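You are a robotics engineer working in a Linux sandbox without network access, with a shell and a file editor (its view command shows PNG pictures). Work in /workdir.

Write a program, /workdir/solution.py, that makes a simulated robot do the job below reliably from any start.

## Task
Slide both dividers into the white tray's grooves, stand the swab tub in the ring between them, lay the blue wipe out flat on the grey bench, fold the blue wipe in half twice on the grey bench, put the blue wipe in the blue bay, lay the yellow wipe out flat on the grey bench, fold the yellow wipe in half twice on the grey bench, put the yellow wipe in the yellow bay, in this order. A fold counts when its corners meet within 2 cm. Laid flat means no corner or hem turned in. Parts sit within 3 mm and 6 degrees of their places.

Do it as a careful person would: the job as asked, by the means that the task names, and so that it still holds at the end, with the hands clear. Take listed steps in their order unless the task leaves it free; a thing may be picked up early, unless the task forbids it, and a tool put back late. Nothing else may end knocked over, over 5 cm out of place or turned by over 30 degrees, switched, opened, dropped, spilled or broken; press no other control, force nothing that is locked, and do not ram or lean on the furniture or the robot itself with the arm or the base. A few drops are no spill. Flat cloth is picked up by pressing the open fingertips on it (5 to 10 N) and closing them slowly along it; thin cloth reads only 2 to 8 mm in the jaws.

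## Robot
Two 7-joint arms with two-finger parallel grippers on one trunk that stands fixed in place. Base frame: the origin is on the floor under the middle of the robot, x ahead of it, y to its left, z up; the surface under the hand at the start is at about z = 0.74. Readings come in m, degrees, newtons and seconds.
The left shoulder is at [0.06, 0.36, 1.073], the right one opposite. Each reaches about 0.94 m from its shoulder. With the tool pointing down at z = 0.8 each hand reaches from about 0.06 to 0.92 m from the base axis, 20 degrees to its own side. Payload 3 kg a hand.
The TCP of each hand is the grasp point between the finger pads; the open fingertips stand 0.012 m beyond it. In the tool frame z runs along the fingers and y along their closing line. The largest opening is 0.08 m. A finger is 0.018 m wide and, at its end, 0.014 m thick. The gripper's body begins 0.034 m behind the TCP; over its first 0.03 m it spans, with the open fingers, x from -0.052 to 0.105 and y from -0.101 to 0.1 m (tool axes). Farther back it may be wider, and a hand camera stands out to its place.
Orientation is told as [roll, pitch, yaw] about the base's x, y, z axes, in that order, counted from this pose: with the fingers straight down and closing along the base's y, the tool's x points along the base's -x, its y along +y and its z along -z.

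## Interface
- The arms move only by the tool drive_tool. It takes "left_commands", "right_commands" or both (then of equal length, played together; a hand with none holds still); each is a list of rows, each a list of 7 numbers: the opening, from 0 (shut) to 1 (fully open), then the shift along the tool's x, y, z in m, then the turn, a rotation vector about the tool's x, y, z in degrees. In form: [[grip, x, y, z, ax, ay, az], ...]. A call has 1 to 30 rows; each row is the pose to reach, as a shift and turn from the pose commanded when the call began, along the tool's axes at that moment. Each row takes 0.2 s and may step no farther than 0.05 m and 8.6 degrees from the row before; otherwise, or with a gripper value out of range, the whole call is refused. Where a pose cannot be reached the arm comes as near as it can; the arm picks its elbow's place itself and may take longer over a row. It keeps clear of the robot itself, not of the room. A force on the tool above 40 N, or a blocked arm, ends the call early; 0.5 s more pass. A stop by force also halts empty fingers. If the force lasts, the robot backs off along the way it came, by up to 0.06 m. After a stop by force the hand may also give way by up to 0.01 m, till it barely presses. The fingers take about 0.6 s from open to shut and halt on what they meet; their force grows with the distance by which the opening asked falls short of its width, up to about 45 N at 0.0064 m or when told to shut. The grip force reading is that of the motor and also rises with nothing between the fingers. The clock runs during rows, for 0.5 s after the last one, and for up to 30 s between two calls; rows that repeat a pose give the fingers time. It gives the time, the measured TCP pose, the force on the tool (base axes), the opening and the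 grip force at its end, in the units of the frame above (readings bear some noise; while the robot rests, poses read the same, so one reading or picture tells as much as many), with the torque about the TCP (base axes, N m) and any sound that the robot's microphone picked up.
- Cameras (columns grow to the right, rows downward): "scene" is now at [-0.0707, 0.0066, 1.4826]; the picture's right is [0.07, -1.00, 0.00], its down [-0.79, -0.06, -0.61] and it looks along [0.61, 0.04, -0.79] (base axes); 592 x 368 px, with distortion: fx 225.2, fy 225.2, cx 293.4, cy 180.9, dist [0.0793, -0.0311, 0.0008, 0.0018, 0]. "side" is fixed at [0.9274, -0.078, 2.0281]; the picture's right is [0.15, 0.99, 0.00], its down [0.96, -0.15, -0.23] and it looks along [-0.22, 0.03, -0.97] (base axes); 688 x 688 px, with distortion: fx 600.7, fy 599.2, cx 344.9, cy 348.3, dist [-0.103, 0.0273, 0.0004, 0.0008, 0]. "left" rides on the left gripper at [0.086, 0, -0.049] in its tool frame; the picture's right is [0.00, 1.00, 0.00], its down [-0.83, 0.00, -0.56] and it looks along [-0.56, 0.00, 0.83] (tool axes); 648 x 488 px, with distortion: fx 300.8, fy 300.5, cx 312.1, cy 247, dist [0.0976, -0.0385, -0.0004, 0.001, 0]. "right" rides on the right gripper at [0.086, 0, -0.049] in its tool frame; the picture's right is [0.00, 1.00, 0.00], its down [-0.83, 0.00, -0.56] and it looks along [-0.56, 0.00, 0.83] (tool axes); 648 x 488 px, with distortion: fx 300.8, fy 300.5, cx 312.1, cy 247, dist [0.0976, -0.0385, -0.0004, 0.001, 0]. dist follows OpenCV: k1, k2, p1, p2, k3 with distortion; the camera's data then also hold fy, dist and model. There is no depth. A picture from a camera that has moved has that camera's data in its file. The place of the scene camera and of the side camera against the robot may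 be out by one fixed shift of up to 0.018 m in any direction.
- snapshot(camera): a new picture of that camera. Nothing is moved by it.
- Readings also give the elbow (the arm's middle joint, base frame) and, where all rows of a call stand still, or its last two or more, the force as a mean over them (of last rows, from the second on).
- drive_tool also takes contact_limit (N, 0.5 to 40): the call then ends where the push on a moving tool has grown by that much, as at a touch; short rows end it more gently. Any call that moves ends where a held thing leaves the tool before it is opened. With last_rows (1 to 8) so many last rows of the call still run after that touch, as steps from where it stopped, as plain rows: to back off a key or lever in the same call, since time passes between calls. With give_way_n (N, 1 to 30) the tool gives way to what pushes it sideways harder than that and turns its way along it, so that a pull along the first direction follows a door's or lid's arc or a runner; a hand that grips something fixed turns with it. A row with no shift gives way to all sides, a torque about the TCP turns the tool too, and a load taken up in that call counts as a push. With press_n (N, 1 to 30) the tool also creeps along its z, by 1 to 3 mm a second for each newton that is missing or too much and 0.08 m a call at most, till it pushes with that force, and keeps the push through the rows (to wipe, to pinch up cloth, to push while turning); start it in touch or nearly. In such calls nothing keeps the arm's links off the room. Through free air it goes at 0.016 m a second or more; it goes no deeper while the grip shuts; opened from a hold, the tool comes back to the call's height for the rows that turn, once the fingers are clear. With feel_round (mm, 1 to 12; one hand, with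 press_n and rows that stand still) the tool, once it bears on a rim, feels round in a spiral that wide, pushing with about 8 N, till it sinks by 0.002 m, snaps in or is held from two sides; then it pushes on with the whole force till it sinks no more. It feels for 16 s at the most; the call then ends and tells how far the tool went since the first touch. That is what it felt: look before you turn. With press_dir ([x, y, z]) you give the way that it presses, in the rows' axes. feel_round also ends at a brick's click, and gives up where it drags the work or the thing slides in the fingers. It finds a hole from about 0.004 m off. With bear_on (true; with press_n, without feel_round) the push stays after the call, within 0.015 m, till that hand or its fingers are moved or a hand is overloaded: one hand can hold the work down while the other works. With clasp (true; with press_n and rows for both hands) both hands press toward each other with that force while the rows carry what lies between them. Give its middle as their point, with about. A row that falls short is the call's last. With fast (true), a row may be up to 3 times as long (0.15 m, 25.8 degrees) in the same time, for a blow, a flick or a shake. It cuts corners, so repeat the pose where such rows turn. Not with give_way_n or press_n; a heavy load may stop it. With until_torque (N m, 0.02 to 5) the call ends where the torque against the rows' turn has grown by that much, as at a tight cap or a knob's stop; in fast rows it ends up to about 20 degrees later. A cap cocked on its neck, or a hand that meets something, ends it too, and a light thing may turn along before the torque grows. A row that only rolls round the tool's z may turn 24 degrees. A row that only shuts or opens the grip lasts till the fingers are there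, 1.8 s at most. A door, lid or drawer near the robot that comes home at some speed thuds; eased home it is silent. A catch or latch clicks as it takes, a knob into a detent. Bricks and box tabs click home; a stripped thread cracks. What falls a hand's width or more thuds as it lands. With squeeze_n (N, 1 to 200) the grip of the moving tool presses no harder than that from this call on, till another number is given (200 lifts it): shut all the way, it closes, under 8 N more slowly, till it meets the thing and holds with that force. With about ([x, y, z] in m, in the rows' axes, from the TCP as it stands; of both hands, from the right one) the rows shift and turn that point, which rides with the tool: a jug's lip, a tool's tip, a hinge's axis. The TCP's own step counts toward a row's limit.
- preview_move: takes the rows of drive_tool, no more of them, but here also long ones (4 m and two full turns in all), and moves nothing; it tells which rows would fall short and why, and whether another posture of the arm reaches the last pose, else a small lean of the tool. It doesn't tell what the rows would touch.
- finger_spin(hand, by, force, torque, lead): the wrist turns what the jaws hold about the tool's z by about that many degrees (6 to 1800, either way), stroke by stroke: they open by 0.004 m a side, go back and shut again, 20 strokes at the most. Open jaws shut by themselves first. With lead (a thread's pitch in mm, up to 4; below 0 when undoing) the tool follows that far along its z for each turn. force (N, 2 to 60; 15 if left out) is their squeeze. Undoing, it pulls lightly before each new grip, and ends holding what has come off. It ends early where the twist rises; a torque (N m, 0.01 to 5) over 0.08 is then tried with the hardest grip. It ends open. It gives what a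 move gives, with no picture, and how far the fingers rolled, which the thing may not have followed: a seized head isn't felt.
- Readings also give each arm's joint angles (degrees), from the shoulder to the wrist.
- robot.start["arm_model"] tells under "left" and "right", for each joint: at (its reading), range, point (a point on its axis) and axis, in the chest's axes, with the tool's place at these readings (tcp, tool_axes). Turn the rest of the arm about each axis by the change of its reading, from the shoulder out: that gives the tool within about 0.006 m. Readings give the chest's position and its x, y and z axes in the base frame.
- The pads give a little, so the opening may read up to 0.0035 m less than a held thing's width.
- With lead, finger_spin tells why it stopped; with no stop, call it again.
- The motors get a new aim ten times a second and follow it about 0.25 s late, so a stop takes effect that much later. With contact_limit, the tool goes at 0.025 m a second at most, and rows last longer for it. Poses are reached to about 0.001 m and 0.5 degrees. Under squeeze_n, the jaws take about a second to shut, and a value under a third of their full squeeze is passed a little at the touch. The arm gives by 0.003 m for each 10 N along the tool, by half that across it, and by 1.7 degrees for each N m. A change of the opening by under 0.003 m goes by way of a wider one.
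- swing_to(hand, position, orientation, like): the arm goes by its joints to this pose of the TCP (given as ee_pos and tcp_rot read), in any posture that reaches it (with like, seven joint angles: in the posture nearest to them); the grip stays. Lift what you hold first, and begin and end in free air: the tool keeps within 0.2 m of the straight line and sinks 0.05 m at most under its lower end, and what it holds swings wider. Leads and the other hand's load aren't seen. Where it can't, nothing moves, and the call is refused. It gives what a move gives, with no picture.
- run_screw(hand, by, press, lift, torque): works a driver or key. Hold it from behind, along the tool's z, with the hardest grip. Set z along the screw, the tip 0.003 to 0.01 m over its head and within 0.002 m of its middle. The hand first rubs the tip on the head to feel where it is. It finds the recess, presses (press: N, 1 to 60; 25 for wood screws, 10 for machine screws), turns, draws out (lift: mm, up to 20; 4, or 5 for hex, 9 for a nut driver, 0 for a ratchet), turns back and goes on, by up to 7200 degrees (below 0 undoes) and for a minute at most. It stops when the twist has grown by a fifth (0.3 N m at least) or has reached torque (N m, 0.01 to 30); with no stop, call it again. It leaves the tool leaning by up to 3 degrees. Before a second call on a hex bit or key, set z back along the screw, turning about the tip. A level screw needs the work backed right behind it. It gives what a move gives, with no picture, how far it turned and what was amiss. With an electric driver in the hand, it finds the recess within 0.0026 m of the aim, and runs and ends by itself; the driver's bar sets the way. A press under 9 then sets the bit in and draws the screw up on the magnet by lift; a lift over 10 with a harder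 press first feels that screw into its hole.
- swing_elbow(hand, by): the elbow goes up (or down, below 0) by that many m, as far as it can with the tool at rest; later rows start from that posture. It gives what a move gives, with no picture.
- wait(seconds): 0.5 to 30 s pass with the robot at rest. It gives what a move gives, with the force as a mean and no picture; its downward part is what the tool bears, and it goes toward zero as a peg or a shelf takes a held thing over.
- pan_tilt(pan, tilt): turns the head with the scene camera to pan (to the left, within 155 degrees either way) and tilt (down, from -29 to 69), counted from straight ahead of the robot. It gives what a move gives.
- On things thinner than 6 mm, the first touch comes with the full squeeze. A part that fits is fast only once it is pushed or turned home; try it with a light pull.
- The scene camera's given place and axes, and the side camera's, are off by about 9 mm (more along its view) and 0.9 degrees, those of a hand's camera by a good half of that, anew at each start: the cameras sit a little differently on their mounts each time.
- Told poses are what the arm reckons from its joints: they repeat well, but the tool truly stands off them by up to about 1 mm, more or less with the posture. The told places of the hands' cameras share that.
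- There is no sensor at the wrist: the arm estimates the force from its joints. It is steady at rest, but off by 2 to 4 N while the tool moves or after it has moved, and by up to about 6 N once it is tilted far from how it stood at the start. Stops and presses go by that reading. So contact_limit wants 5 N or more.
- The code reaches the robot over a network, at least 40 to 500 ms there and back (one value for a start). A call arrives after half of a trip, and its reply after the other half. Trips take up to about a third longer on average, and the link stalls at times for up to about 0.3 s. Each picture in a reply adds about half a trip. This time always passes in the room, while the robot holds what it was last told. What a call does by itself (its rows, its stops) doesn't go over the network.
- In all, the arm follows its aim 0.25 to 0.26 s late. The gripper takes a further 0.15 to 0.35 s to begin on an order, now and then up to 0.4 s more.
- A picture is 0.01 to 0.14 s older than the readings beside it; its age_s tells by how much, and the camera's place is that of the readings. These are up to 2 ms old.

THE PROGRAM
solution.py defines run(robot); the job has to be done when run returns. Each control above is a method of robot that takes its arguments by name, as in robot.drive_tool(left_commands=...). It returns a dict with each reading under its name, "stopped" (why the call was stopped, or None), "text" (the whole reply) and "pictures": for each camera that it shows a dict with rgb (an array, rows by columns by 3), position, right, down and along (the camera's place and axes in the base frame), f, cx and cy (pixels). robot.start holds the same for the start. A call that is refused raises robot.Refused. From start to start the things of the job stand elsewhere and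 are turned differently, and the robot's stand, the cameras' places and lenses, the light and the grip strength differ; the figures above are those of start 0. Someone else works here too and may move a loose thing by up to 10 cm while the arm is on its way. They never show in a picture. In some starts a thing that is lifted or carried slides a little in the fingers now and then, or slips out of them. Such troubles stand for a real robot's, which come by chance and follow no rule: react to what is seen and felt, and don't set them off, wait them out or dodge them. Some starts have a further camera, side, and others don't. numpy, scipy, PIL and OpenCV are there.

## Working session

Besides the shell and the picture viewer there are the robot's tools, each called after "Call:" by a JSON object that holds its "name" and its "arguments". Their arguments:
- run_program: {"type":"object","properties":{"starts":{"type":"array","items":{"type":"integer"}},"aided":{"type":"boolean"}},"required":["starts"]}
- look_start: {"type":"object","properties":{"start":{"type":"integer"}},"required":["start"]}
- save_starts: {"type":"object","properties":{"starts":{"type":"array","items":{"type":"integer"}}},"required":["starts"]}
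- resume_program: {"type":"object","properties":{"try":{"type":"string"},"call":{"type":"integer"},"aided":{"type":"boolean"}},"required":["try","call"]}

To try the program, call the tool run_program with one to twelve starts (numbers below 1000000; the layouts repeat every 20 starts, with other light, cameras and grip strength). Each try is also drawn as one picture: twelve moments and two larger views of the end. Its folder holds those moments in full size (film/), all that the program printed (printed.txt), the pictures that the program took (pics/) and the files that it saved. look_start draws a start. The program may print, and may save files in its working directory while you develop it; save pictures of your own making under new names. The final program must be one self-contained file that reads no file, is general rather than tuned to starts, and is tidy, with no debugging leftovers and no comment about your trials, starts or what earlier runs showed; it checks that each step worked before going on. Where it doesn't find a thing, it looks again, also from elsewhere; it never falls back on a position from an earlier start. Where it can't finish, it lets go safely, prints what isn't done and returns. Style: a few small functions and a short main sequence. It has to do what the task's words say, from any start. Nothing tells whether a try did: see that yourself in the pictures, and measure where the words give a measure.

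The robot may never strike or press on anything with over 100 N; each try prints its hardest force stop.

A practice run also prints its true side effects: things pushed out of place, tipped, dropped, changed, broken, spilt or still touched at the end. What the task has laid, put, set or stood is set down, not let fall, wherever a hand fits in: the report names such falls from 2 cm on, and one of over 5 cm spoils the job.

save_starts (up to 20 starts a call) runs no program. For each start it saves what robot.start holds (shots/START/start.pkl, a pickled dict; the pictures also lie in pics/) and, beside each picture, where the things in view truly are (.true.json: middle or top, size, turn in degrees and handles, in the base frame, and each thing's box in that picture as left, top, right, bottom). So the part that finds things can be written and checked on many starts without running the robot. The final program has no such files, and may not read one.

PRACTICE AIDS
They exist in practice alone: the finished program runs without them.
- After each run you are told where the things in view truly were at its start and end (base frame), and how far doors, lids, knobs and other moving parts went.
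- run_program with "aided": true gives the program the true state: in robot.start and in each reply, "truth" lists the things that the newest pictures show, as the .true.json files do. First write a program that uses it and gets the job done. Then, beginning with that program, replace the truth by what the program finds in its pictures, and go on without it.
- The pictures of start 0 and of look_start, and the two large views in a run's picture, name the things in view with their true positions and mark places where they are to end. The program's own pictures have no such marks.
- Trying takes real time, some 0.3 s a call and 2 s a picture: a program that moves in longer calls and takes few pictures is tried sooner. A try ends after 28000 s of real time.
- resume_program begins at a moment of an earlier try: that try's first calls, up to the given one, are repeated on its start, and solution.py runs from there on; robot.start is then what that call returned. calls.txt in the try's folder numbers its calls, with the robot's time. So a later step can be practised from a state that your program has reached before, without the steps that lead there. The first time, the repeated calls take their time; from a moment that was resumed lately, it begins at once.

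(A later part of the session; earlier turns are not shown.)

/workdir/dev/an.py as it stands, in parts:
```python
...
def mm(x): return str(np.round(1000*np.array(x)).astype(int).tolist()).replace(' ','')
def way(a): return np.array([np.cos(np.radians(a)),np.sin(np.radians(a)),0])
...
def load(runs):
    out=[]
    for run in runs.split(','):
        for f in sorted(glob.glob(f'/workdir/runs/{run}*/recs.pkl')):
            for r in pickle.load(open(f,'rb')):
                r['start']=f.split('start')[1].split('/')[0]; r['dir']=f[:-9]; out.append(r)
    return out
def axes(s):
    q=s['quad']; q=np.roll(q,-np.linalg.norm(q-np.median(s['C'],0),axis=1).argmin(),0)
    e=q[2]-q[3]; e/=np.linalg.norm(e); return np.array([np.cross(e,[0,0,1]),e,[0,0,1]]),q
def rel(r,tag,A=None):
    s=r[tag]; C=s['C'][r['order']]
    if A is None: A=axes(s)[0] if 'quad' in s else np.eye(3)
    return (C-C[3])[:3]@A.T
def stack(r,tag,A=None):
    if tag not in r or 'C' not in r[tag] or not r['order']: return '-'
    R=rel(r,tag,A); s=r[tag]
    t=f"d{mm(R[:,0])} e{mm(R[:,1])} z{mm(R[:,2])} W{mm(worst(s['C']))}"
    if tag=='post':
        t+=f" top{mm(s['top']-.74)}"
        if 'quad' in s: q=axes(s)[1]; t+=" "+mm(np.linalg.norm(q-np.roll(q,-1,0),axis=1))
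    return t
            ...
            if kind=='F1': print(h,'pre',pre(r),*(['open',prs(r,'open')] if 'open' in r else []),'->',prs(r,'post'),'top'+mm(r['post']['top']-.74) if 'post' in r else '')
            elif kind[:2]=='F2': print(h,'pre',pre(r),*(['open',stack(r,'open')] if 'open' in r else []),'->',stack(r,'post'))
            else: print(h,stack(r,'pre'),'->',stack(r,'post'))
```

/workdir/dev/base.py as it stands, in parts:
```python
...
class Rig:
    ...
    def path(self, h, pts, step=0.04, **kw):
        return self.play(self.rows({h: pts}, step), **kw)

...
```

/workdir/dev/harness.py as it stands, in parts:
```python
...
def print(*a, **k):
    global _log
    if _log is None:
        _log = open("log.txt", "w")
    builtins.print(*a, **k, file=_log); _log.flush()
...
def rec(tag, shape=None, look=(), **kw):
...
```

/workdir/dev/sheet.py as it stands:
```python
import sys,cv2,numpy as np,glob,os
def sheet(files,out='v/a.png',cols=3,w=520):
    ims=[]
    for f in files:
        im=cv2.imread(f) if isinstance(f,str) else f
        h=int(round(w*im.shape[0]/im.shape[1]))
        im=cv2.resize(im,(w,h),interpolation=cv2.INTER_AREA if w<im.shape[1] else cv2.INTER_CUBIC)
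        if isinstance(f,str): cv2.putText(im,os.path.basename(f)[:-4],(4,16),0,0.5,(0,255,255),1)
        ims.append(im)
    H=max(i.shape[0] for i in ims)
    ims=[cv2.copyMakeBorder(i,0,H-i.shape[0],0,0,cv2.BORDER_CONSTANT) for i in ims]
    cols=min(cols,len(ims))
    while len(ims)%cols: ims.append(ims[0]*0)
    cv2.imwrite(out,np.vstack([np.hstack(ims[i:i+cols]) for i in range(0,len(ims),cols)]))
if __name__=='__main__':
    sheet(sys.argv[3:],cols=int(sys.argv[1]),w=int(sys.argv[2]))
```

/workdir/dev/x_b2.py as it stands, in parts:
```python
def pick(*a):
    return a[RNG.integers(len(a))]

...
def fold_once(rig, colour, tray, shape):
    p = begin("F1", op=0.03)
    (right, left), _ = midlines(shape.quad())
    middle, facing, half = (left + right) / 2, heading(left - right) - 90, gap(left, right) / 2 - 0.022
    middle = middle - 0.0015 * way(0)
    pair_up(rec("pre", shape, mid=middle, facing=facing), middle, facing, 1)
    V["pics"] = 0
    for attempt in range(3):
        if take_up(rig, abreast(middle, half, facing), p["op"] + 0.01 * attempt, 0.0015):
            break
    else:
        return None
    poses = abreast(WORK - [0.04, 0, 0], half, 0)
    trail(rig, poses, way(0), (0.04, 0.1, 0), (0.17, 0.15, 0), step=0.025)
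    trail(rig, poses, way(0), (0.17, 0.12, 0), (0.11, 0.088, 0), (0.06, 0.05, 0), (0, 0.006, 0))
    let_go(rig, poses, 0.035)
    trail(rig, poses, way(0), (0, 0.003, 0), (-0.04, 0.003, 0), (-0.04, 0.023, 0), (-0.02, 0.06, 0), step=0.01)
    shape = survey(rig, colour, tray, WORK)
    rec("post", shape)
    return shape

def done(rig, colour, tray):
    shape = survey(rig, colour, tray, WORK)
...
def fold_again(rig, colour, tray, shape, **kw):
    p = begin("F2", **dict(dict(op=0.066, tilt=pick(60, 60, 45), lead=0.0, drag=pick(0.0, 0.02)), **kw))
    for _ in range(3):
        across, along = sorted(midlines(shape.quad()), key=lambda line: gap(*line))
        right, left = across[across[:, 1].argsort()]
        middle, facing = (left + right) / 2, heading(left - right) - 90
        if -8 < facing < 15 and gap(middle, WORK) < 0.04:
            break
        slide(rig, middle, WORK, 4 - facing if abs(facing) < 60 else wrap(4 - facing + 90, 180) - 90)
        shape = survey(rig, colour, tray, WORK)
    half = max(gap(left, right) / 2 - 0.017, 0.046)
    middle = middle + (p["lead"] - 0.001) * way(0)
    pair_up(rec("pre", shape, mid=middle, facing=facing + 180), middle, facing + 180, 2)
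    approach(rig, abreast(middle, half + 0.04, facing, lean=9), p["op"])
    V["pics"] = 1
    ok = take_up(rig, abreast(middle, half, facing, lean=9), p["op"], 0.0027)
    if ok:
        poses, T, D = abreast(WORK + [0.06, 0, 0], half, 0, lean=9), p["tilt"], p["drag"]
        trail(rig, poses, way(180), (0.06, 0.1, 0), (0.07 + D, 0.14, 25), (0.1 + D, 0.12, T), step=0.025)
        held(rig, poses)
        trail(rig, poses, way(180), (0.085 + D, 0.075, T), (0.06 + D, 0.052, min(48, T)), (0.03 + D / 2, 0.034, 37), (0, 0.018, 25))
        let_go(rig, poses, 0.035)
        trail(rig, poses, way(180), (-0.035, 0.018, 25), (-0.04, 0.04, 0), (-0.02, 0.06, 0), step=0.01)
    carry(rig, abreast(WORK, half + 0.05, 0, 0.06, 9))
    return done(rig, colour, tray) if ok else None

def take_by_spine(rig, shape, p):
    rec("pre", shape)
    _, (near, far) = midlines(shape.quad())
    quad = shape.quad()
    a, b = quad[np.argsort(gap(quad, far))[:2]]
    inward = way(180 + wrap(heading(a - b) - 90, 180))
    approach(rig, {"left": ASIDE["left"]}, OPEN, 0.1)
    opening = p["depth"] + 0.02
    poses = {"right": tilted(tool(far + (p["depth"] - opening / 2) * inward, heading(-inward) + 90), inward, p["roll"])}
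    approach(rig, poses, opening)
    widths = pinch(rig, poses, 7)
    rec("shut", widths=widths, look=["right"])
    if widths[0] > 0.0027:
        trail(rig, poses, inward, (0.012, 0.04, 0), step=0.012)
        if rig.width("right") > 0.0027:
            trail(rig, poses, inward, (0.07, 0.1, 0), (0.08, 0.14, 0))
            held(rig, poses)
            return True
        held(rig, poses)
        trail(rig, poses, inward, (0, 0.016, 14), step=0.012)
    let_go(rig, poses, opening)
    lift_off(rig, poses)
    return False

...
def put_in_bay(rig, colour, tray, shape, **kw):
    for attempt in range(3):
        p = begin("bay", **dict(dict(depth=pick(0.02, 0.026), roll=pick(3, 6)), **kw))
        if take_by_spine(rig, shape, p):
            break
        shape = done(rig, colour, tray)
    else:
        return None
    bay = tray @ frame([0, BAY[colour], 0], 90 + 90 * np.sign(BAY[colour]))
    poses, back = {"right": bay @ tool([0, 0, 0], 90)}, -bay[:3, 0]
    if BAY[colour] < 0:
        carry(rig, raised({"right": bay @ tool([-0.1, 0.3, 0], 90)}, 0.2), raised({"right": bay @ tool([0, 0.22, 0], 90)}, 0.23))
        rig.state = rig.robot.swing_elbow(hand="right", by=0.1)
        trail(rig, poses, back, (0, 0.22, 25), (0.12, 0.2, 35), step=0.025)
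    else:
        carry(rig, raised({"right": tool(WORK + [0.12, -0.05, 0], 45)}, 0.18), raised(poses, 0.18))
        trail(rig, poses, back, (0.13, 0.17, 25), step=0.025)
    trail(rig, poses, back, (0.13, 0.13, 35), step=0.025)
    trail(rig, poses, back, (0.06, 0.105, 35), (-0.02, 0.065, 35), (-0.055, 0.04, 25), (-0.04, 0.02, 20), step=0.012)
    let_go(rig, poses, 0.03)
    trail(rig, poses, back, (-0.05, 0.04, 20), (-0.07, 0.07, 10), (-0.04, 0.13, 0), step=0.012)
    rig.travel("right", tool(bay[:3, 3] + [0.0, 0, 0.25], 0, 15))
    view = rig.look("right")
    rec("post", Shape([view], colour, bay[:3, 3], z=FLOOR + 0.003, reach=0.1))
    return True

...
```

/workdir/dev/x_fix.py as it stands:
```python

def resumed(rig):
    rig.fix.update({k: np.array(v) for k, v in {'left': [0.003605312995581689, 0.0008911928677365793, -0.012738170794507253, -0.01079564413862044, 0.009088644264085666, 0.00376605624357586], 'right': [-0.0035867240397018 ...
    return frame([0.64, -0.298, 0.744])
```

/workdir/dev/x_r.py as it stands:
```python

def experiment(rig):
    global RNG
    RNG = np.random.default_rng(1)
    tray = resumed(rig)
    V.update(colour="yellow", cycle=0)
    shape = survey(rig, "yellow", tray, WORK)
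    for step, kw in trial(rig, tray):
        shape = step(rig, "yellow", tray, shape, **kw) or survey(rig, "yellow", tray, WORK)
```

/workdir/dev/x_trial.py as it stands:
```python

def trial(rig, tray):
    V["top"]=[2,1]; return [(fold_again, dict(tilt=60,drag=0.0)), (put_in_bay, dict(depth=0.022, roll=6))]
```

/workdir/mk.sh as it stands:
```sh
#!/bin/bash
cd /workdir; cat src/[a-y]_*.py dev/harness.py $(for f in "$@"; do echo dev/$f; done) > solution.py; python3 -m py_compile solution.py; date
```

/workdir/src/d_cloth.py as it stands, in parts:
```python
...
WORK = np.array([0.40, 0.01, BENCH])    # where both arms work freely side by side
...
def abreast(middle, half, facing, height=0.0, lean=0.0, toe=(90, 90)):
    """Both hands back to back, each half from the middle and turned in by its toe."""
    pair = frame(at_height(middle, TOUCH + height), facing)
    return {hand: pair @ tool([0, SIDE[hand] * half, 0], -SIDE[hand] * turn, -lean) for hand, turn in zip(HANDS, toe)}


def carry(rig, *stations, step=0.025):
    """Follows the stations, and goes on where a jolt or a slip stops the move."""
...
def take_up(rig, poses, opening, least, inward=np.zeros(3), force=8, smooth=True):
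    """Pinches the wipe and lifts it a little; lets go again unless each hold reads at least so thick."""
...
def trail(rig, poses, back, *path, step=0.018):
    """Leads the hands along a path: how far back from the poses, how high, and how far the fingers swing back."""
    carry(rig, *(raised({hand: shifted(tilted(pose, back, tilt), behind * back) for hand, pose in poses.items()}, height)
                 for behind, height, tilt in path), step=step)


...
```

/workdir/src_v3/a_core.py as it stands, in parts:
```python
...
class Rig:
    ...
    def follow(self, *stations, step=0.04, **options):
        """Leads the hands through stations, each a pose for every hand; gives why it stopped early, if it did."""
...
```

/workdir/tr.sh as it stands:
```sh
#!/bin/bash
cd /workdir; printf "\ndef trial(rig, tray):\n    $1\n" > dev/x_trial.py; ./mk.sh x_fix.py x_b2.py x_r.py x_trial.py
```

View /workdir/runs/035_start64/film.png

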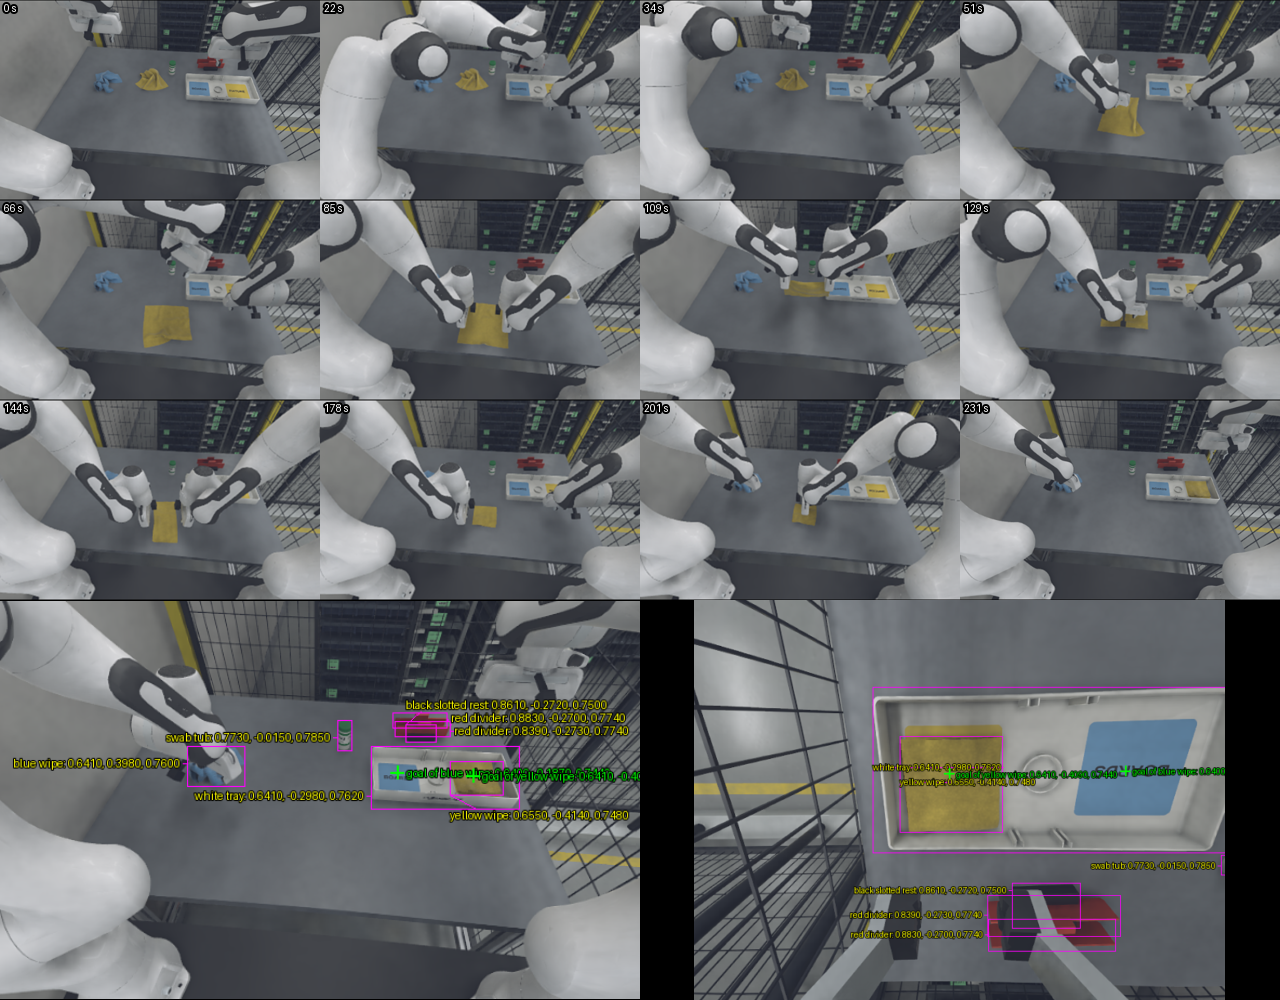

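```bash
cd /workdir && python3 - <<'E'
s=open('dev/x_b2.py').read()
s=s.replace('''abreast(WORK + [0.06, 0, 0], half, 0, lean=9), p["tilt"], p["drag"]
        trail(rig, poses, way(180), (0.06, 0.1, 0), (0.07 + D, 0.14, 25), (0.1 + D, 0.12, T), step=0.025)''','''abreast(WORK + [0.07, 0, 0], half, 0, lean=9), p["tilt"], p["drag"]
        trail(rig, poses, way(180), (0.07, 0.1, 0), (0.08, 0.14, 25), (0.135 + D, 0.115, T), step=0.025)''')
s=s.replace("(0.085 + D, 0.075, T), (0.06 + D, 0.052","(0.095 + D, 0.075, T), (0.06 + D, 0.052")
s=s.replace('''    rec("post", shape)
    return shape

def fold_again''','''    rec("post", shape, back=way(180))
    return shape

def fold_again''').replace('''    rec("pre", shape)
''','''    rec("pre", shape, back=way(180))
''').replace("reach=0.1))","reach=0.1), back=back)")
s=s.replace("(-0.055, 0.04, 25), (-0.04, 0.02, 20)","(-0.048, 0.04, 25), (-0.033, 0.02, 20)").replace("(-0.05, 0.04, 20), (-0.07, 0.07, 10)","(-0.043, 0.04, 20), (-0.063, 0.07, 10)")
open('dev/x_b2.py','w').write(s)
s=open('dev/an.py').read()
s=s.replace("    e=q[2]-q[3];","    if 'back' in s: return np.array([s['back'],np.cross(s['back'],[0,0,1]),[0,0,1]]),q\n    e=q[2]-q[3];")
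open('dev/an.py','w').write(s)
E
./tr.sh 'V["top"]=[2,1]; return [(fold_again, dict(tilt=60,drag=0.0))]'
```

```text
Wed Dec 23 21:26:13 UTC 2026
```

Call:
{"name": "resume_program", "arguments": {"try": "034_start64", "call": 72, "aided": true}}

```text
start 64: the program ran to its end; ended at 189 s after 22 calls; force stops 0; side effects: none; picture: runs/036_start64/film.png
truly, at the start (base frame, m): red divider middle [0.839, -0.273, 0.774], turned -86.0 degrees; red divider middle [0.883, -0.27, 0.774], turned -86.0 degrees; swab tub middle [0.773, -0.015, 0.785], turned -66.0 degrees; blue wipe middle [0.641, 0.398, 0.76], its own corners [[0.567, 0.417, 0.742], [0.586, 0.33, 0.741], [0.659, 0.294, 0.741], [0.713, 0.483, 0.745]], 36% lying open; grey bench top [0.62, 0.052, 0.74], turned -90.0 degrees; blue bay top [0.64, -0.187, 0.744], turned 180.0 degrees; yellow wipe middle [0.701, 0.117, 0.753], its own corners [[0.721, 0.088, 0.747], [0.755, 0.193, 0.742], [0.653, 0.213, 0.741], [0.648, -0.001, 0.743]], 42% lying open; yellow bay top [0.64, -0.409, 0.744], turned 180.0 degrees; white tray middle [0.64, -0.298, 0.762], turned 180.0 degrees
truly, at the end (base frame, m): red divider middle [0.839, -0.273, 0.774], turned -86.0 degrees; red divider middle [0.883, -0.27, 0.774], turned -86.0 degrees; swab tub middle [0.773, -0.015, 0.785], turned -66.0 degrees; blue wipe middle [0.641, 0.398, 0.76], its own corners [[0.567, 0.417, 0.742], [0.586, 0.33, 0.741], [0.659, 0.294, 0.741], [0.713, 0.483, 0.745]], 36% lying open; grey bench top [0.62, 0.052, 0.74], turned -90.0 degrees; blue bay top [0.64, -0.187, 0.744], turned 180.0 degrees; yellow wipe middle [0.43, 0.007, 0.744], its own corners [[0.353, -0.036, 0.741], [0.369, -0.048, 0.745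], [0.381, -0.056, 0.742], [0.378, -0.054, 0.746]], 28% lying open; yellow bay top [0.64, -0.409, 0.744], turned 180.0 degrees; white tray middle [0.64, -0.298, 0.762], turned 180.0 degrees; black slotted rest middle [0.861, -0.272, 0.75], turned -86.0 degrees
real 84 elbows [0.4341, -0.3949]
```

```bash
cd /workdir && python3 dev/an.py 036 F2
```

```text
== F2
64.0 op=66 tilt=60 lead=0 drag=0 w3.9,3.6/3.9,3.6 pre [[-5,-3],[-1,-3]] -> d[12,28,3] e[8,20,2] z[3,-1,4] W34 top24 [141,125,123,129]
```

```bash
cd /workdir && python3 dev/pics.py 035,036 F2 shut:left,shut:right,post:left 3 420; python3 - <<'E'
import sys; sys.path.insert(0,'dev')
from an import *
for r in load('035,036'):
    if r['kind']=='F2':
        print(r['order'])
        for t in ('shut','held','post'): print(t, mm(r[t]['C'][r['order']]), mm(r[t]['poses']['right'][:3,3]))
E
```

```text
[1, 0, 3, 2]
shut [[314,-59,743],[310,-59,741],[500,-43,741],[500,-44,742]] [404,-37,755]
held [[321,-47,784],[325,-45,774],[349,-49,767],[350,-51,767]] [360,-36,874]
post [[365,-48,745],[362,-48,741],[366,-50,741],[394,-52,741]] [459,-360,820]
[1, 0, 3, 2]
shut [[314,-58,743],[310,-59,741],[501,-42,741],[501,-44,742]] [404,-36,755]
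held [[309,-47,778],[314,-31,752],[326,-50,762],[328,-51,762]] [335,-36,869]
post [[369,-48,745],[353,-36,741],[378,-54,746],[381,-56,742]] [460,-360,820]
```

View /workdir/v/a.png

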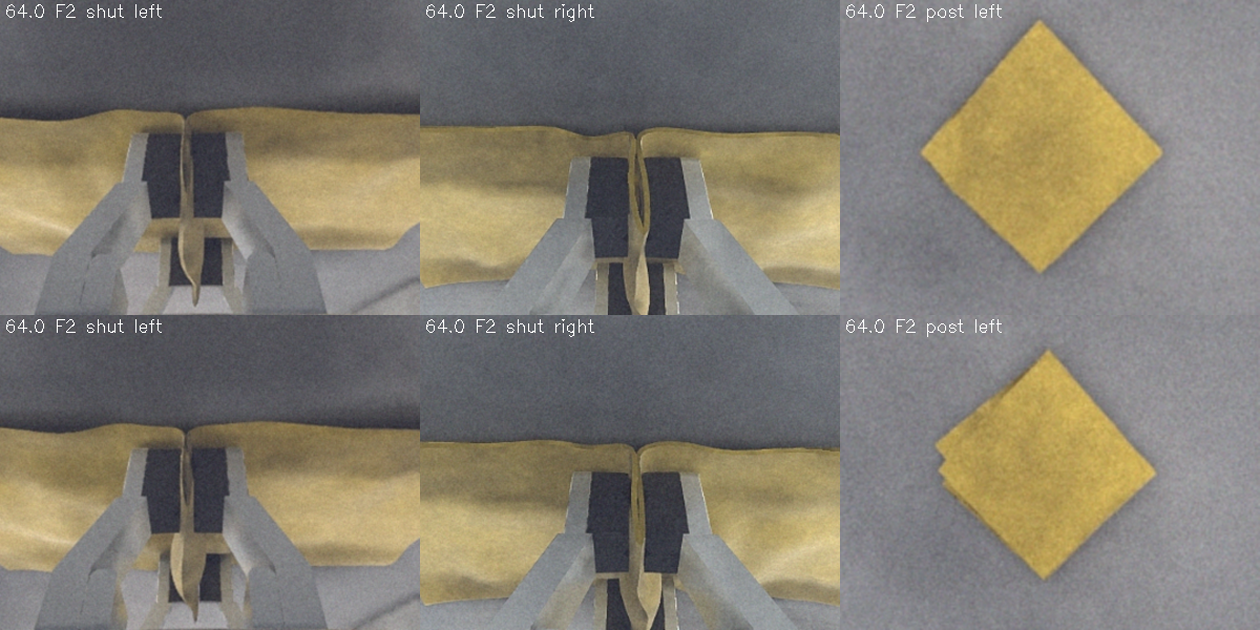

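```bash
cd /workdir && python3 - <<'E'
s=open('dev/x_b2.py').read()
s=s.replace("tilt=pick(60, 60, 45), lead=0.0, drag=pick(0.0, 0.02))","tilt=pick(60, 45), squeeze=pick(200, 16))")
s=s.replace('p["tilt"], p["drag"]','p["tilt"], 0').replace('(p["lead"] - 0.001)','(-0.001)')
s=s.replace('''    ok = take_up(rig, abreast(middle, half, facing, lean=9), p["op"], 0.0027)
''','''    rig.follow(abreast(middle, half, facing, 0.055, 9), squeeze_n=p["squeeze"])
    ok = take_up(rig, abreast(middle, half, facing, lean=9), p["op"], 0.0027)
''').replace('''(0.07, 0.1, 0), (0.08, 0.14, 25), (0.135 + D, 0.115, T), step=0.025)''','''(0.07, 0.115, 0))
        rec("hang", look=["right"])
        trail(rig, poses, way(180), (0.08, 0.13, 25), (0.135 + D, 0.115, T), step=0.025)''')
s=s.replace('''    carry(rig, abreast(WORK, half + 0.05, 0, 0.06, 9))
''','''    rig.follow(abreast(WORK, half + 0.05, 0, 0.06, 9), squeeze_n=200)
''')
open('dev/x_b2.py','w').write(s)
s=open('dev/an.py').read()
s=s.replace("*(['open',stack(r,'open')] if 'open' in r else []),'->',stack(r,'post'))","*[t+mm(-rel(r,t)[:,2]) for t in ('hang','held') if t in r and r['order'] and 'C' in r[t]],'->',stack(r,'post'))")
open('dev/an.py','w').write(s)
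E
./mk.sh x_b2.py
```

```text
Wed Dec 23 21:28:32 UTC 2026
```

Call:
{"name": "run_program", "arguments": {"starts": [80,81,82,83,84,85,86,87,88,89,90,93], "aided": true}}

```text
start 80: the program ran to its end; ended at 467 s after 237 calls; force stops 0; side effects: none; picture: runs/037_start80/film.png
truly, at the start (base frame, m): red divider middle [0.792, -0.352, 0.774], turned -83.0 degrees; red divider middle [0.836, -0.346, 0.774], turned -83.0 degrees; swab tub middle [0.794, -0.056, 0.785], turned -125.0 degrees; blue wipe middle [0.674, 0.419, 0.758], its own corners [[0.61, 0.477, 0.741], [0.615, 0.39, 0.741], [0.664, 0.314, 0.741], [0.759, 0.481, 0.745]], 32% lying open; grey bench top [0.62, 0.052, 0.74], turned -90.0 degrees; blue bay top [0.64, -0.187, 0.744], turned 180.0 degrees; yellow wipe middle [0.702, 0.123, 0.755], its own corners [[0.743, 0.062, 0.741], [0.78, 0.173, 0.764], [0.65, 0.233, 0.741], [0.632, 0.016, 0.745]], 43% lying open; yellow bay top [0.64, -0.409, 0.744], turned 180.0 degrees; white tray middle [0.64, -0.298, 0.762], turned 180.0 degrees; black slotted rest middle [0.814, -0.349, 0.75], turned -83.0 degrees
truly, at the end (base frame, m): red divider middle [0.639, -0.327, 0.772], turned 180.0 degrees; red divider middle [0.639, -0.268, 0.772], turned -180.0 degrees; swab tub middle [0.64, -0.297, 0.789], turned 122.0 degrees; blue wipe middle [0.417, 0.008, 0.748], its own corners [[0.321, 0.056, 0.742], [0.39, -0.047, 0.741], [0.432, -0.106, 0.746], [0.418, 0.123, 0.757]], 45% lying open; grey bench top [0.62, 0.052, 0.74], turned -90.0 degrees; blue bay top [0.639, -0.186, 0.744], turned 180.0 degrees; yellow wipe middle [0.702, 0.123, 0.755], its own corners [[0.743, 0.062, 0.741], [0.78, 0.173, 0.764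], [0.65, 0.233, 0.741], [0.632, 0.016, 0.745]], 43% lying open; yellow bay top [0.639, -0.408, 0.744], turned 180.0 degrees; white tray middle [0.639, -0.297, 0.762], turned 180.0 degrees; black slotted rest middle [0.814, -0.349, 0.75], turned -83.0 degrees
tion.py", line 763, in lay_flat
    raise Failed(f"the {colour} wipe could not be laid flat")
<run_path>.Failed: the blue wipe could not be laid flat

real 722 elbows [0.3939, -0.3631]

start 81: the program ran to its end; ended at 575 s after 307 calls; force stops 0; side effects: none; picture: runs/037_start81/film.png
truly, at the start (base frame, m): red divider middle [0.843, -0.231, 0.774], turned -113.0 degrees; red divider middle [0.883, -0.248, 0.774], turned -113.0 degrees; swab tub middle [0.779, -0.055, 0.785], turned -73.0 degrees; blue wipe middle [0.677, 0.402, 0.758], its own corners [[0.597, 0.415, 0.741], [0.633, 0.354, 0.741], [0.696, 0.306, 0.741], [0.733, 0.494, 0.746]], 33% lying open; grey bench top [0.62, 0.052, 0.74], turned -90.0 degrees; blue bay top [0.64, -0.187, 0.744], turned 180.0 degrees; yellow wipe middle [0.753, 0.086, 0.755], its own corners [[0.783, 0.038, 0.743], [0.818, 0.166, 0.741], [0.717, 0.175, 0.741], [0.715, -0.029, 0.746]], 39% lying open; yellow bay top [0.64, -0.409, 0.744], turned 180.0 degrees; white tray middle [0.64, -0.298, 0.762], turned 180.0 degrees; black slotted rest middle [0.863, -0.239, 0.75], turned -113.0 degrees
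truly, at the end (base frame, m): red divider middle [0.641, -0.326, 0.772], turned 180.0 degrees; red divider middle [0.641, -0.268, 0.772], turned -180.0 degrees; swab tub middle [0.641, -0.296, 0.789], turned 172.0 degrees; blue wipe middle [0.639, -0.19, 0.749], its own corners [[0.7, -0.131, 0.745], [0.704, -0.136, 0.749], [0.707, -0.14, 0.751], [0.687, -0.136, 0.755]], 27% lying open; grey bench top [0.62, 0.052, 0.74], turned -90.0 degrees; blue bay top [0.641, -0.186, 0.744], turned 180.0 degrees; yellow wipe middle [0.646, -0.41, 0.749], its own corners [[0.583, -0.466, 0.747], [0.586, -0.454, 0.751], [0.599, -0.477, 0.746], [0.589, -0.473, 0.748]], 27% lying open; yellow bay top [0.64, -0.408, 0.744], turned 180.0 degrees; white tray middle [0.641, -0.297, 0.762], turned 180.0 degrees; black slotted rest middle [0.863, -0.239, 0.75], turned -113.0 degrees
real 994 elbows [0.446, -0.358]

start 82: the program ran to its end; ended at 399 s after 216 calls; force stops 0; side effects: none; picture: runs/037_start82/film.png
truly, at the start (base frame, m): red divider middle [0.787, -0.265, 0.774], turned -75.0 degrees; red divider middle [0.83, -0.254, 0.774], turned -75.0 degrees; swab tub middle [0.857, -0.039, 0.785], turned -138.0 degrees; blue wipe middle [0.616, 0.391, 0.757], its own corners [[0.575, 0.424, 0.741], [0.547, 0.365, 0.759], [0.615, 0.264, 0.741], [0.724, 0.431, 0.746]], 37% lying open; grey bench top [0.62, 0.052, 0.74], turned -90.0 degrees; blue bay top [0.64, -0.187, 0.744], turned 180.0 degrees; yellow wipe middle [0.771, 0.077, 0.754], its own corners [[0.806, 0.043, 0.742], [0.837, 0.151, 0.751], [0.709, 0.172, 0.741], [0.714, -0.045, 0.744]], 46% lying open; yellow bay top [0.64, -0.409, 0.744], turned 180.0 degrees; white tray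 middle [0.64, -0.298, 0.762], turned 180.0 degrees; black slotted rest middle [0.809, -0.259, 0.75], turned -75.0 degrees
truly, at the end (base frame, m): red divider middle [0.641, -0.326, 0.772], turned -180.0 degrees; red divider middle [0.641, -0.268, 0.772], turned -180.0 degrees; swab tub middle [0.641, -0.298, 0.789], turned 103.0 degrees; blue wipe middle [0.418, 0.025, 0.752], its own corners [[0.356, -0.004, 0.742], [0.378, -0.007, 0.743], [0.381, -0.062, 0.741], [0.453, -0.014, 0.742]], 25% lying open; grey bench top [0.62, 0.052, 0.74], turned -90.0 degrees; blue bay top [0.641, -0.186, 0.744], turned -180.0 degrees; yellow wipe middle [0.771, 0.077, 0.754], its own corners [[0.806, 0.043, 0.742], [0.837, 0.151, 0.751], [0.709, 0.172, 0.741], [0.714, -0.045, 0.744]], 46% lying open; yellow bay top [0.641, -0.408, 0.744], turned -180.0 degrees; white tray middle [0.641, -0.297, 0.762], turned -180.0 degrees; black slotted rest middle [0.809, -0.259, 0.75], turned -75.0 degrees
stopped at blue put_in_bay
real 641 elbows [0.4241, -0.362]

start 83: the program ran to its end; ended at 559 s after 308 calls; force stops 0; side effects: none; picture: runs/037_start83/film.png
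truly, at the start (base frame, m): red divider middle [0.795, -0.312, 0.774], turned -95.0 degrees; red divider middle [0.838, -0.316, 0.774], turned -95.0 degrees; swab tub middle [0.788, -0.166, 0.785], turned 70.0 degrees; blue wipe middle [0.693, 0.393, 0.76], its own corners [[0.632, 0.452, 0.741], [0.615, 0.366, 0.741], [0.679, 0.309, 0.741], [0.775, 0.453, 0.745]], 32% lying open; grey bench top [0.62, 0.052, 0.74], turned -90.0 degrees; blue bay top [0.64, -0.187, 0.744], turned 180.0 degrees; yellow wipe middle [0.723, 0.1, 0.756], its own corners [[0.755, 0.064, 0.741], [0.803, 0.145, 0.779], [0.685, 0.211, 0.741], [0.63, 0.01, 0.743]], 42% lying open; yellow bay top [0.64, -0.409, 0.744], turned 180.0 degrees; white tray middle [0.64, -0.298, 0.762], turned 180.0 degrees; black slotted rest middle [0.817, -0.314, 0.75], turned -95.0 degrees
truly, at the end (base frame, m): red divider middle [0.64, -0.328, 0.772], turned 180.0 degrees; red divider middle [0.64, -0.27, 0.772], turned 180.0 degrees; swab tub middle [0.64, -0.298, 0.789], turned -35.0 degrees; blue wipe middle [0.651, -0.187, 0.748], its own corners [[0.725, -0.131, 0.747], [0.703, -0.135, 0.749], [0.703, -0.132, 0.75], [0.711, -0.124, 0.745]], 29% lying open; grey bench top [0.62, 0.052, 0.74], turned -90.0 degrees; blue bay top [0.64, -0.188, 0.744], turned 180.0 degrees; yellow wipe middle [0.61, -0.404, 0.762], its own corners [[0.548, -0.424, 0.741], [0.582, -0.46, 0.747], [0.59, -0.46, 0.745], [0.616, -0.354, 0.748]], 31% lying open; yellow bay top [0.64, -0.41, 0.744], turned 180.0 degrees; white tray middle [0.64, -0.299, 0.762], turned 180.0 degrees; black slotted rest middle [0.817, -0.314, 0.75], turned -95.0 degrees
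real 968 elbows [0.436, -0.355]

start 84: the program ran to its end; ended at 535 s after 284 calls; force stops 0; side effects: none; picture: runs/037_start84/film.png
truly, at the start (base frame, m): red divider middle [0.839, -0.273, 0.774], turned -86.0 degrees; red divider middle [0.883, -0.27, 0.774], turned -86.0 degrees; swab tub middle [0.773, -0.015, 0.785], turned -66.0 degrees; blue wipe middle [0.641, 0.398, 0.76], its own corners [[0.567, 0.417, 0.742], [0.586, 0.33, 0.741], [0.659, 0.294, 0.741], [0.713, 0.483, 0.745]], 36% lying open; grey bench top [0.62, 0.052, 0.74], turned -90.0 degrees; blue bay top [0.64, -0.187, 0.744], turned 180.0 degrees; yellow wipe middle [0.701, 0.117, 0.753], its own corners [[0.721, 0.088, 0.747], [0.755, 0.193, 0.742], [0.653, 0.213, 0.741], [0.648, -0.001, 0.743]], 42% lying open; yellow bay top [0.64, -0.409, 0.744], turned 180.0 degrees; white tray middle [0.64, -0.298, 0.762], turned 180.0 degrees; black slotted rest middle [0.861, -0.272, 0.75], turned -86.0 degrees
truly, at the end (base frame, m): red divider middle [0.641, -0.327, 0.772], turned -180.0 degrees; red divider middle [0.641, -0.269, 0.772], turned -180.0 degrees; swab tub middle [0.642, -0.297, 0.789], turned 177.0 degrees; blue wipe middle [0.633, -0.188, 0.75], its own corners [[0.699, -0.129, 0.746], [0.685, -0.13, 0.749], [0.688, -0.131, 0.75], [0.685, -0.129, 0.745]], 26% lying open; grey bench top [0.62, 0.052, 0.74], turned -90.0 degrees; blue bay top [0.641, -0.187, 0.744], turned 180.0 degrees; yellow wipe middle [0.643, -0.403, 0.749], its own corners [[0.575, -0.447, 0.749], [0.589, -0.447, 0.751], [0.585, -0.469, 0.746], [0.58, -0.46, 0.749]], 28% lying open; yellow bay top [0.641, -0.409, 0.744], turned 180.0 degrees; white tray middle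 [0.641, -0.298, 0.762], turned 180.0 degrees; black slotted rest middle [0.861, -0.272, 0.75], turned -86.0 degrees
real 991 elbows [0.4461, -0.36]

start 85: the program ran to its end; ended at 602 s after 299 calls; force stops 0; side effects: none; picture: runs/037_start85/film.png
truly, at the start (base frame, m): red divider middle [0.778, -0.306, 0.774], turned -83.0 degrees; red divider middle [0.821, -0.3, 0.774], turned -83.0 degrees; swab tub middle [0.869, -0.039, 0.785], turned -48.0 degrees; blue wipe middle [0.634, 0.424, 0.758], its own corners [[0.59, 0.472, 0.741], [0.557, 0.397, 0.741], [0.609, 0.329, 0.741], [0.739, 0.453, 0.745]], 35% lying open; grey bench top [0.62, 0.052, 0.74], turned -90.0 degrees; blue bay top [0.64, -0.187, 0.744], turned 180.0 degrees; yellow wipe middle [0.716, 0.098, 0.755], its own corners [[0.749, 0.073, 0.745], [0.762, 0.186, 0.769], [0.677, 0.193, 0.741], [0.667, -0.021, 0.743]], 40% lying open; yellow bay top [0.64, -0.409, 0.744], turned 180.0 degrees; white tray middle [0.64, -0.298, 0.762], turned 180.0 degrees; black slotted rest middle [0.799, -0.303, 0.75], turned -83.0 degrees
truly, at the end (base frame, m): red divider middle [0.641, -0.327, 0.772], turned 180.0 degrees; red divider middle [0.642, -0.269, 0.772], turned 180.0 degrees; swab tub middle [0.642, -0.299, 0.789], turned -159.0 degrees; blue wipe middle [0.649, -0.19, 0.75], its own corners [[0.718, -0.133, 0.745], [0.711, -0.133, 0.747], [0.716, -0.146, 0.747], [0.69, -0.133, 0.752]], 26% lying open; grey bench top [0.62, 0.052, 0.74], turned -90.0 degrees; blue bay top [0.641, -0.187, 0.744], turned 180.0 degrees; yellow wipe middle [0.652, -0.409, 0.75], its own corners [[0.606, -0.476, 0.745], [0.61, -0.473, 0.75], [0.593, -0.471, 0.746],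 [0.591, -0.463, 0.748]], 27% lying open; yellow bay top [0.641, -0.409, 0.744], turned 180.0 degrees; white tray middle [0.641, -0.298, 0.762], turned 180.0 degrees; black slotted rest middle [0.799, -0.303, 0.75], turned -83.0 degrees
real 977 elbows [0.4499, -0.3651]

start 86: the program ran to its end; ended at 550 s after 312 calls; force stops 0; side effects: none; picture: runs/037_start86/film.png
truly, at the start (base frame, m): red divider middle [0.793, -0.316, 0.774], turned -111.0 degrees; red divider middle [0.834, -0.333, 0.774], turned -111.0 degrees; swab tub middle [0.868, -0.104, 0.785], turned -23.0 degrees; blue wipe middle [0.686, 0.41, 0.756], its own corners [[0.636, 0.464, 0.741], [0.609, 0.399, 0.741], [0.679, 0.289, 0.742], [0.781, 0.454, 0.745]], 35% lying open; grey bench top [0.62, 0.052, 0.74], turned -90.0 degrees; blue bay top [0.64, -0.187, 0.744], turned 180.0 degrees; yellow wipe middle [0.79, 0.093, 0.756], its own corners [[0.83, 0.067, 0.741], [0.836, 0.187, 0.741], [0.764, 0.175, 0.745], [0.741, -0.019, 0.745]], 37% lying open; yellow bay top [0.64, -0.409, 0.744], turned 180.0 degrees; white tray middle [0.64, -0.298, 0.762], turned 180.0 degrees; black slotted rest middle [0.813, -0.325, 0.75], turned -111.0 degrees
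truly, at the end (base frame, m): red divider middle [0.641, -0.327, 0.772], turned 180.0 degrees; red divider middle [0.641, -0.269, 0.772], turned -180.0 degrees; swab tub middle [0.641, -0.297, 0.789], turned -130.0 degrees; blue wipe middle [0.636, -0.181, 0.749], its own corners [[0.685, -0.111, 0.745], [0.696, -0.122, 0.748], [0.699, -0.129, 0.748], [0.672, -0.113, 0.751]], 27% lying open; grey bench top [0.62, 0.052, 0.74], turned -90.0 degrees; blue bay top [0.64, -0.187, 0.744], turned 180.0 degrees; yellow wipe middle [0.387, 0.007, 0.753], its own corners [[0.362, -0.042, 0.741], [0.354, -0.046, 0.749], [0.341, -0.04, 0.747], [0.365, -0.007, 0.741]], 21% lying open; yellow bay top [0.64, -0.409, 0.744], turned 180.0 degrees; white tray middle [0.64, -0.298, 0.762], turned 180.0 degrees; black slotted rest middle [0.813, -0.325, 0.75], turned -111.0 degrees
stopped at yellow put_in_bay
real 911 elbows [0.448, -0.3482]

start 87: the program ran to its end; ended at 634 s after 312 calls; force stops 0; side effects: none; picture: runs/037_start87/film.png
truly, at the start (base frame, m): red divider middle [0.805, -0.308, 0.774], turned -111.0 degrees; red divider middle [0.846, -0.324, 0.774], turned -111.0 degrees; swab tub middle [0.833, -0.005, 0.785], turned -55.0 degrees; blue wipe middle [0.664, 0.406, 0.757], its own corners [[0.613, 0.418, 0.741], [0.618, 0.336, 0.745], [0.721, 0.307, 0.744], [0.718, 0.497, 0.746]], 37% lying open; grey bench top [0.62, 0.052, 0.74], turned -90.0 degrees; blue bay top [0.64, -0.187, 0.744], turned 180.0 degrees; yellow wipe middle [0.735, 0.11, 0.755], its own corners [[0.754, 0.07, 0.741], [0.819, 0.146, 0.769], [0.664, 0.217, 0.741], [0.672, 0.008, 0.744]], 40% lying open; yellow bay top [0.64, -0.409, 0.744],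 turned 180.0 degrees; white tray middle [0.64, -0.298, 0.762], turned 180.0 degrees; black slotted rest middle [0.826, -0.316, 0.75], turned -111.0 degrees
truly, at the end (base frame, m): red divider middle [0.64, -0.326, 0.772], turned 180.0 degrees; red divider middle [0.641, -0.268, 0.772], turned 180.0 degrees; swab tub middle [0.641, -0.298, 0.789], turned -170.0 degrees; blue wipe middle [0.634, -0.186, 0.748], its own corners [[0.695, -0.131, 0.747], [0.696, -0.137, 0.748], [0.687, -0.118, 0.745], [0.692, -0.128, 0.747]], 27% lying open; grey bench top [0.62, 0.052, 0.74], turned -90.0 degrees; blue bay top [0.64, -0.186, 0.744], turned 180.0 degrees; yellow wipe middle [0.644, -0.407, 0.749], its own corners [[0.579, -0.461, 0.748], [0.592, -0.456, 0.753], [0.581, -0.464, 0.746], [0.581, -0.463, 0.747]], 26% lying open; yellow bay top [0.64, -0.408, 0.744], turned 180.0 degrees; white tray middle [0.64, -0.297, 0.762], turned 180.0 degrees; black slotted rest middle [0.826, -0.316, 0.75], turned -111.0 degrees
real 1049 elbows [0.4439, -0.357]

start 88: the program ran to its end; ended at 453 s after 213 calls; force stops 0; side effects: none; picture: runs/037_start88/film.png
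truly, at the start (base frame, m): red divider middle [0.791, -0.253, 0.774], turned -87.0 degrees; red divider middle [0.835, -0.251, 0.774], turned -87.0 degrees; swab tub middle [0.765, 0.014, 0.785], turned -134.0 degrees; blue wipe middle [0.636, 0.381, 0.758], its own corners [[0.57, 0.433, 0.741], [0.545, 0.347, 0.741], [0.638, 0.279, 0.741], [0.719, 0.454, 0.745]], 35% lying open; grey bench top [0.62, 0.052, 0.74], turned -90.0 degrees; blue bay top [0.64, -0.187, 0.744], turned 180.0 degrees; yellow wipe middle [0.729, 0.118, 0.755], its own corners [[0.767, 0.065, 0.741], [0.823, 0.164, 0.753], [0.689, 0.229, 0.741], [0.659, 0.021, 0.742]], 41% lying open; yellow bay top [0.64, -0.409, 0.744], turned 180.0 degrees; white tray middle [0.64, -0.298, 0.762], turned 180.0 degrees; black slotted rest middle [0.813, -0.252, 0.75], turned -87.0 degrees
truly, at the end (base frame, m): red divider middle [0.64, -0.326, 0.772], turned 180.0 degrees; red divider middle [0.641, -0.268, 0.772], turned 180.0 degrees; swab tub middle [0.641, -0.298, 0.789], turned 109.0 degrees; blue wipe middle [0.455, -0.003, 0.747], its own corners [[0.396, -0.06, 0.741], [0.419, -0.068, 0.741], [0.437, -0.094, 0.742], [0.476, -0.032, 0.741]], 29% lying open; grey bench top [0.62, 0.052, 0.74], turned -90.0 degrees; blue bay top [0.641, -0.186, 0.744], turned 180.0 degrees; yellow wipe middle [0.729, 0.118, 0.755], its own corners [[0.767, 0.065, 0.741], [0.823, 0.164, 0.753], [0.689, 0.229, 0.741], [0.659, 0.021, 0.742]], 41% lying open; yellow bay top [0.64, -0.408, 0.744], turned 180.0 degrees; white tray middle [0.641, -0.297, 0.762], turned 180.0 degrees; black slotted rest middle [0.813, -0.252, 0.75], turned -87.0 degrees
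stopped at blue put_in_bay
real 637 elbows [0.405, -0.3659]

start 89: the program ran to its end; ended at 570 s after 321 calls; force stops 1, the hardest at 40 N; side effects: none; picture: runs/037_start89/film.png
truly, at the start (base frame, m): red divider middle [0.812, -0.229, 0.774], turned -108.0 degrees; red divider middle [0.854, -0.242, 0.774], turned -108.0 degrees; swab tub middle [0.752, -0.049, 0.785], turned 128.0 degrees; blue wipe middle [0.724, 0.392, 0.759], its own corners [[0.656, 0.408, 0.741], [0.681, 0.324, 0.741], [0.761, 0.298, 0.741], [0.77, 0.486, 0.745]], 33% lying open; grey bench top [0.62, 0.052, 0.74], turned -90.0 degrees; blue bay top [0.64, -0.187, 0.744], turned 180.0 degrees; yellow wipe middle [0.74, 0.113, 0.754], its own corners [[0.76, 0.07, 0.744], [0.802, 0.183, 0.76], [0.705, 0.212, 0.741], [0.695, 0.004, 0.747]], 38% lying open; yellow bay top [0.64, -0.409, 0.744], turned 180.0 degrees; white tray middle [0.64, -0.298, 0.762], turned 180.0 degrees; black slotted rest middle [0.833, -0.235, 0.75], turned -108.0 degrees
truly, at the end (base frame, m): red divider middle [0.641, -0.326, 0.772], turned -180.0 degrees; red divider middle [0.641, -0.268, 0.772], turned -180.0 degrees; swab tub middle [0.64, -0.296, 0.789], turned -87.0 degrees; blue wipe middle [0.455, 0.009, 0.745], its own corners [[0.382, -0.036, 0.742], [0.409, -0.044, 0.751], [0.394, -0.045, 0.741], [0.394, -0.025, 0.746]], 27% lying open; grey bench top [0.62, 0.052, 0.74], turned -90.0 degrees; blue bay top [0.64, -0.186, 0.744], turned -180.0 degrees; yellow wipe middle [0.74, 0.113, 0.754], its own corners [[0.76, 0.07, 0.744], [0.802, 0.183, 0.76], [0.705, 0.212, 0.741], [0.695, 0.004, 0.747]], 38% lying open; yellow bay top [0.64, -0.408,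 0.744], turned -180.0 degrees; white tray middle [0.64, -0.297, 0.762], turned -180.0 degrees; black slotted rest middle [0.833, -0.236, 0.75], turned -108.0 degrees
stopped at blue put_in_bay
real 898 elbows [0.4359, -0.4041]

start 90: the program ran to its end; ended at 548 s after 280 calls; force stops 0; side effects: none; picture: runs/037_start90/film.png
truly, at the start (base frame, m): red divider middle [0.776, -0.251, 0.774], turned -88.0 degrees; red divider middle [0.82, -0.25, 0.774], turned -88.0 degrees; swab tub middle [0.774, -0.023, 0.785], turned 123.0 degrees; blue wipe middle [0.681, 0.397, 0.758], its own corners [[0.608, 0.453, 0.741], [0.593, 0.372, 0.741], [0.675, 0.287, 0.741], [0.768, 0.452, 0.746]], 33% lying open; grey bench top [0.62, 0.052, 0.74], turned -90.0 degrees; blue bay top [0.64, -0.187, 0.744], turned 180.0 degrees; yellow wipe middle [0.824, 0.113, 0.756], its own corners [[0.857, 0.059, 0.743], [0.905, 0.147, 0.777], [0.749, 0.212, 0.741], [0.776, 0.01, 0.745]], 39% lying open; yellow bay top [0.64, -0.409, 0.744], turned 180.0 degrees; white tray middle [0.64, -0.298, 0.762], turned 180.0 degrees; black slotted rest middle [0.798, -0.25, 0.75], turned -88.0 degrees
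truly, at the end (base frame, m): red divider middle [0.64, -0.328, 0.772], turned 180.0 degrees; red divider middle [0.64, -0.27, 0.772], turned 180.0 degrees; swab tub middle [0.64, -0.299, 0.789], turned 10.0 degrees; blue wipe middle [0.634, -0.182, 0.749], its own corners [[0.694, -0.121, 0.748], [0.67, -0.113, 0.751], [0.687, -0.117, 0.745], [0.693, -0.125, 0.746]], 27% lying open; grey bench top [0.62, 0.052, 0.74], turned -90.0 degrees; blue bay top [0.64, -0.188, 0.744], turned 180.0 degrees; yellow wipe middle [0.657, -0.405, 0.749], its own corners [[0.594, -0.453, 0.75], [0.594, -0.45, 0.752], [0.592, -0.463, 0.746], [0.6, -0.463, 0.751]], 26% lying open; yellow bay top [0.64, -0.41, 0.744], turned 180.0 degrees; white tray middle [0.64, -0.299, 0.762], turned 180.0 degrees; black slotted rest middle [0.798, -0.25, 0.75], turned -88.0 degrees
real 924 elbows [0.4369, -0.359]

start 93: the program ran to its end; ended at 629 s after 319 calls; force stops 0; side effects: none; picture: runs/037_start93/film.png
truly, at the start (base frame, m): red divider middle [0.806, -0.373, 0.774], turned -117.0 degrees; red divider middle [0.845, -0.394, 0.774], turned -117.0 degrees; swab tub middle [0.716, -0.089, 0.785], turned -150.0 degrees; blue wipe middle [0.717, 0.312, 0.758], its own corners [[0.645, 0.371, 0.744], [0.645, 0.277, 0.741], [0.7, 0.226, 0.743], [0.807, 0.375, 0.746]], 34% lying open; grey bench top [0.62, 0.002, 0.74], turned -90.0 degrees; blue bay top [0.64, -0.237, 0.744], turned 180.0 degrees; yellow wipe middle [0.721, 0.026, 0.756], its own corners [[0.733, -0.03, 0.741], [0.812, 0.035, 0.773], [0.68, 0.143, 0.741], [0.634, -0.059, 0.742]], 40% lying open; yellow bay top [0.64, -0.459, 0.744], turned 180.0 degrees; white tray middle [0.64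, -0.348, 0.762], turned 180.0 degrees; black slotted rest middle [0.825, -0.383, 0.75], turned -117.0 degrees
truly, at the end (base frame, m): red divider middle [0.64, -0.378, 0.772], turned -180.0 degrees; red divider middle [0.639, -0.32, 0.772], turned -180.0 degrees; swab tub middle [0.639, -0.349, 0.789], turned 98.0 degrees; blue wipe middle [0.632, -0.244, 0.749], its own corners [[0.708, -0.189, 0.747], [0.703, -0.222, 0.748], [0.689, -0.196, 0.75], [0.688, -0.177, 0.745]], 29% lying open; grey bench top [0.62, 0.002, 0.74], turned -90.0 degrees; blue bay top [0.639, -0.238, 0.744], turned -180.0 degrees; yellow wipe middle [0.63, -0.46, 0.748], its own corners [[0.568, -0.515, 0.747], [0.571, -0.51, 0.752], [0.577, -0.524, 0.745], [0.571, -0.518, 0.747]], 27% lying open; yellow bay top [0.639, -0.46, 0.744], turned -180.0 degrees; white tray middle [0.639, -0.349, 0.762], turned -180.0 degrees; black slotted rest middle [0.826, -0.384, 0.75], turned -117.0 degrees
real 1008 elbows [0.4299, -0.375]
```

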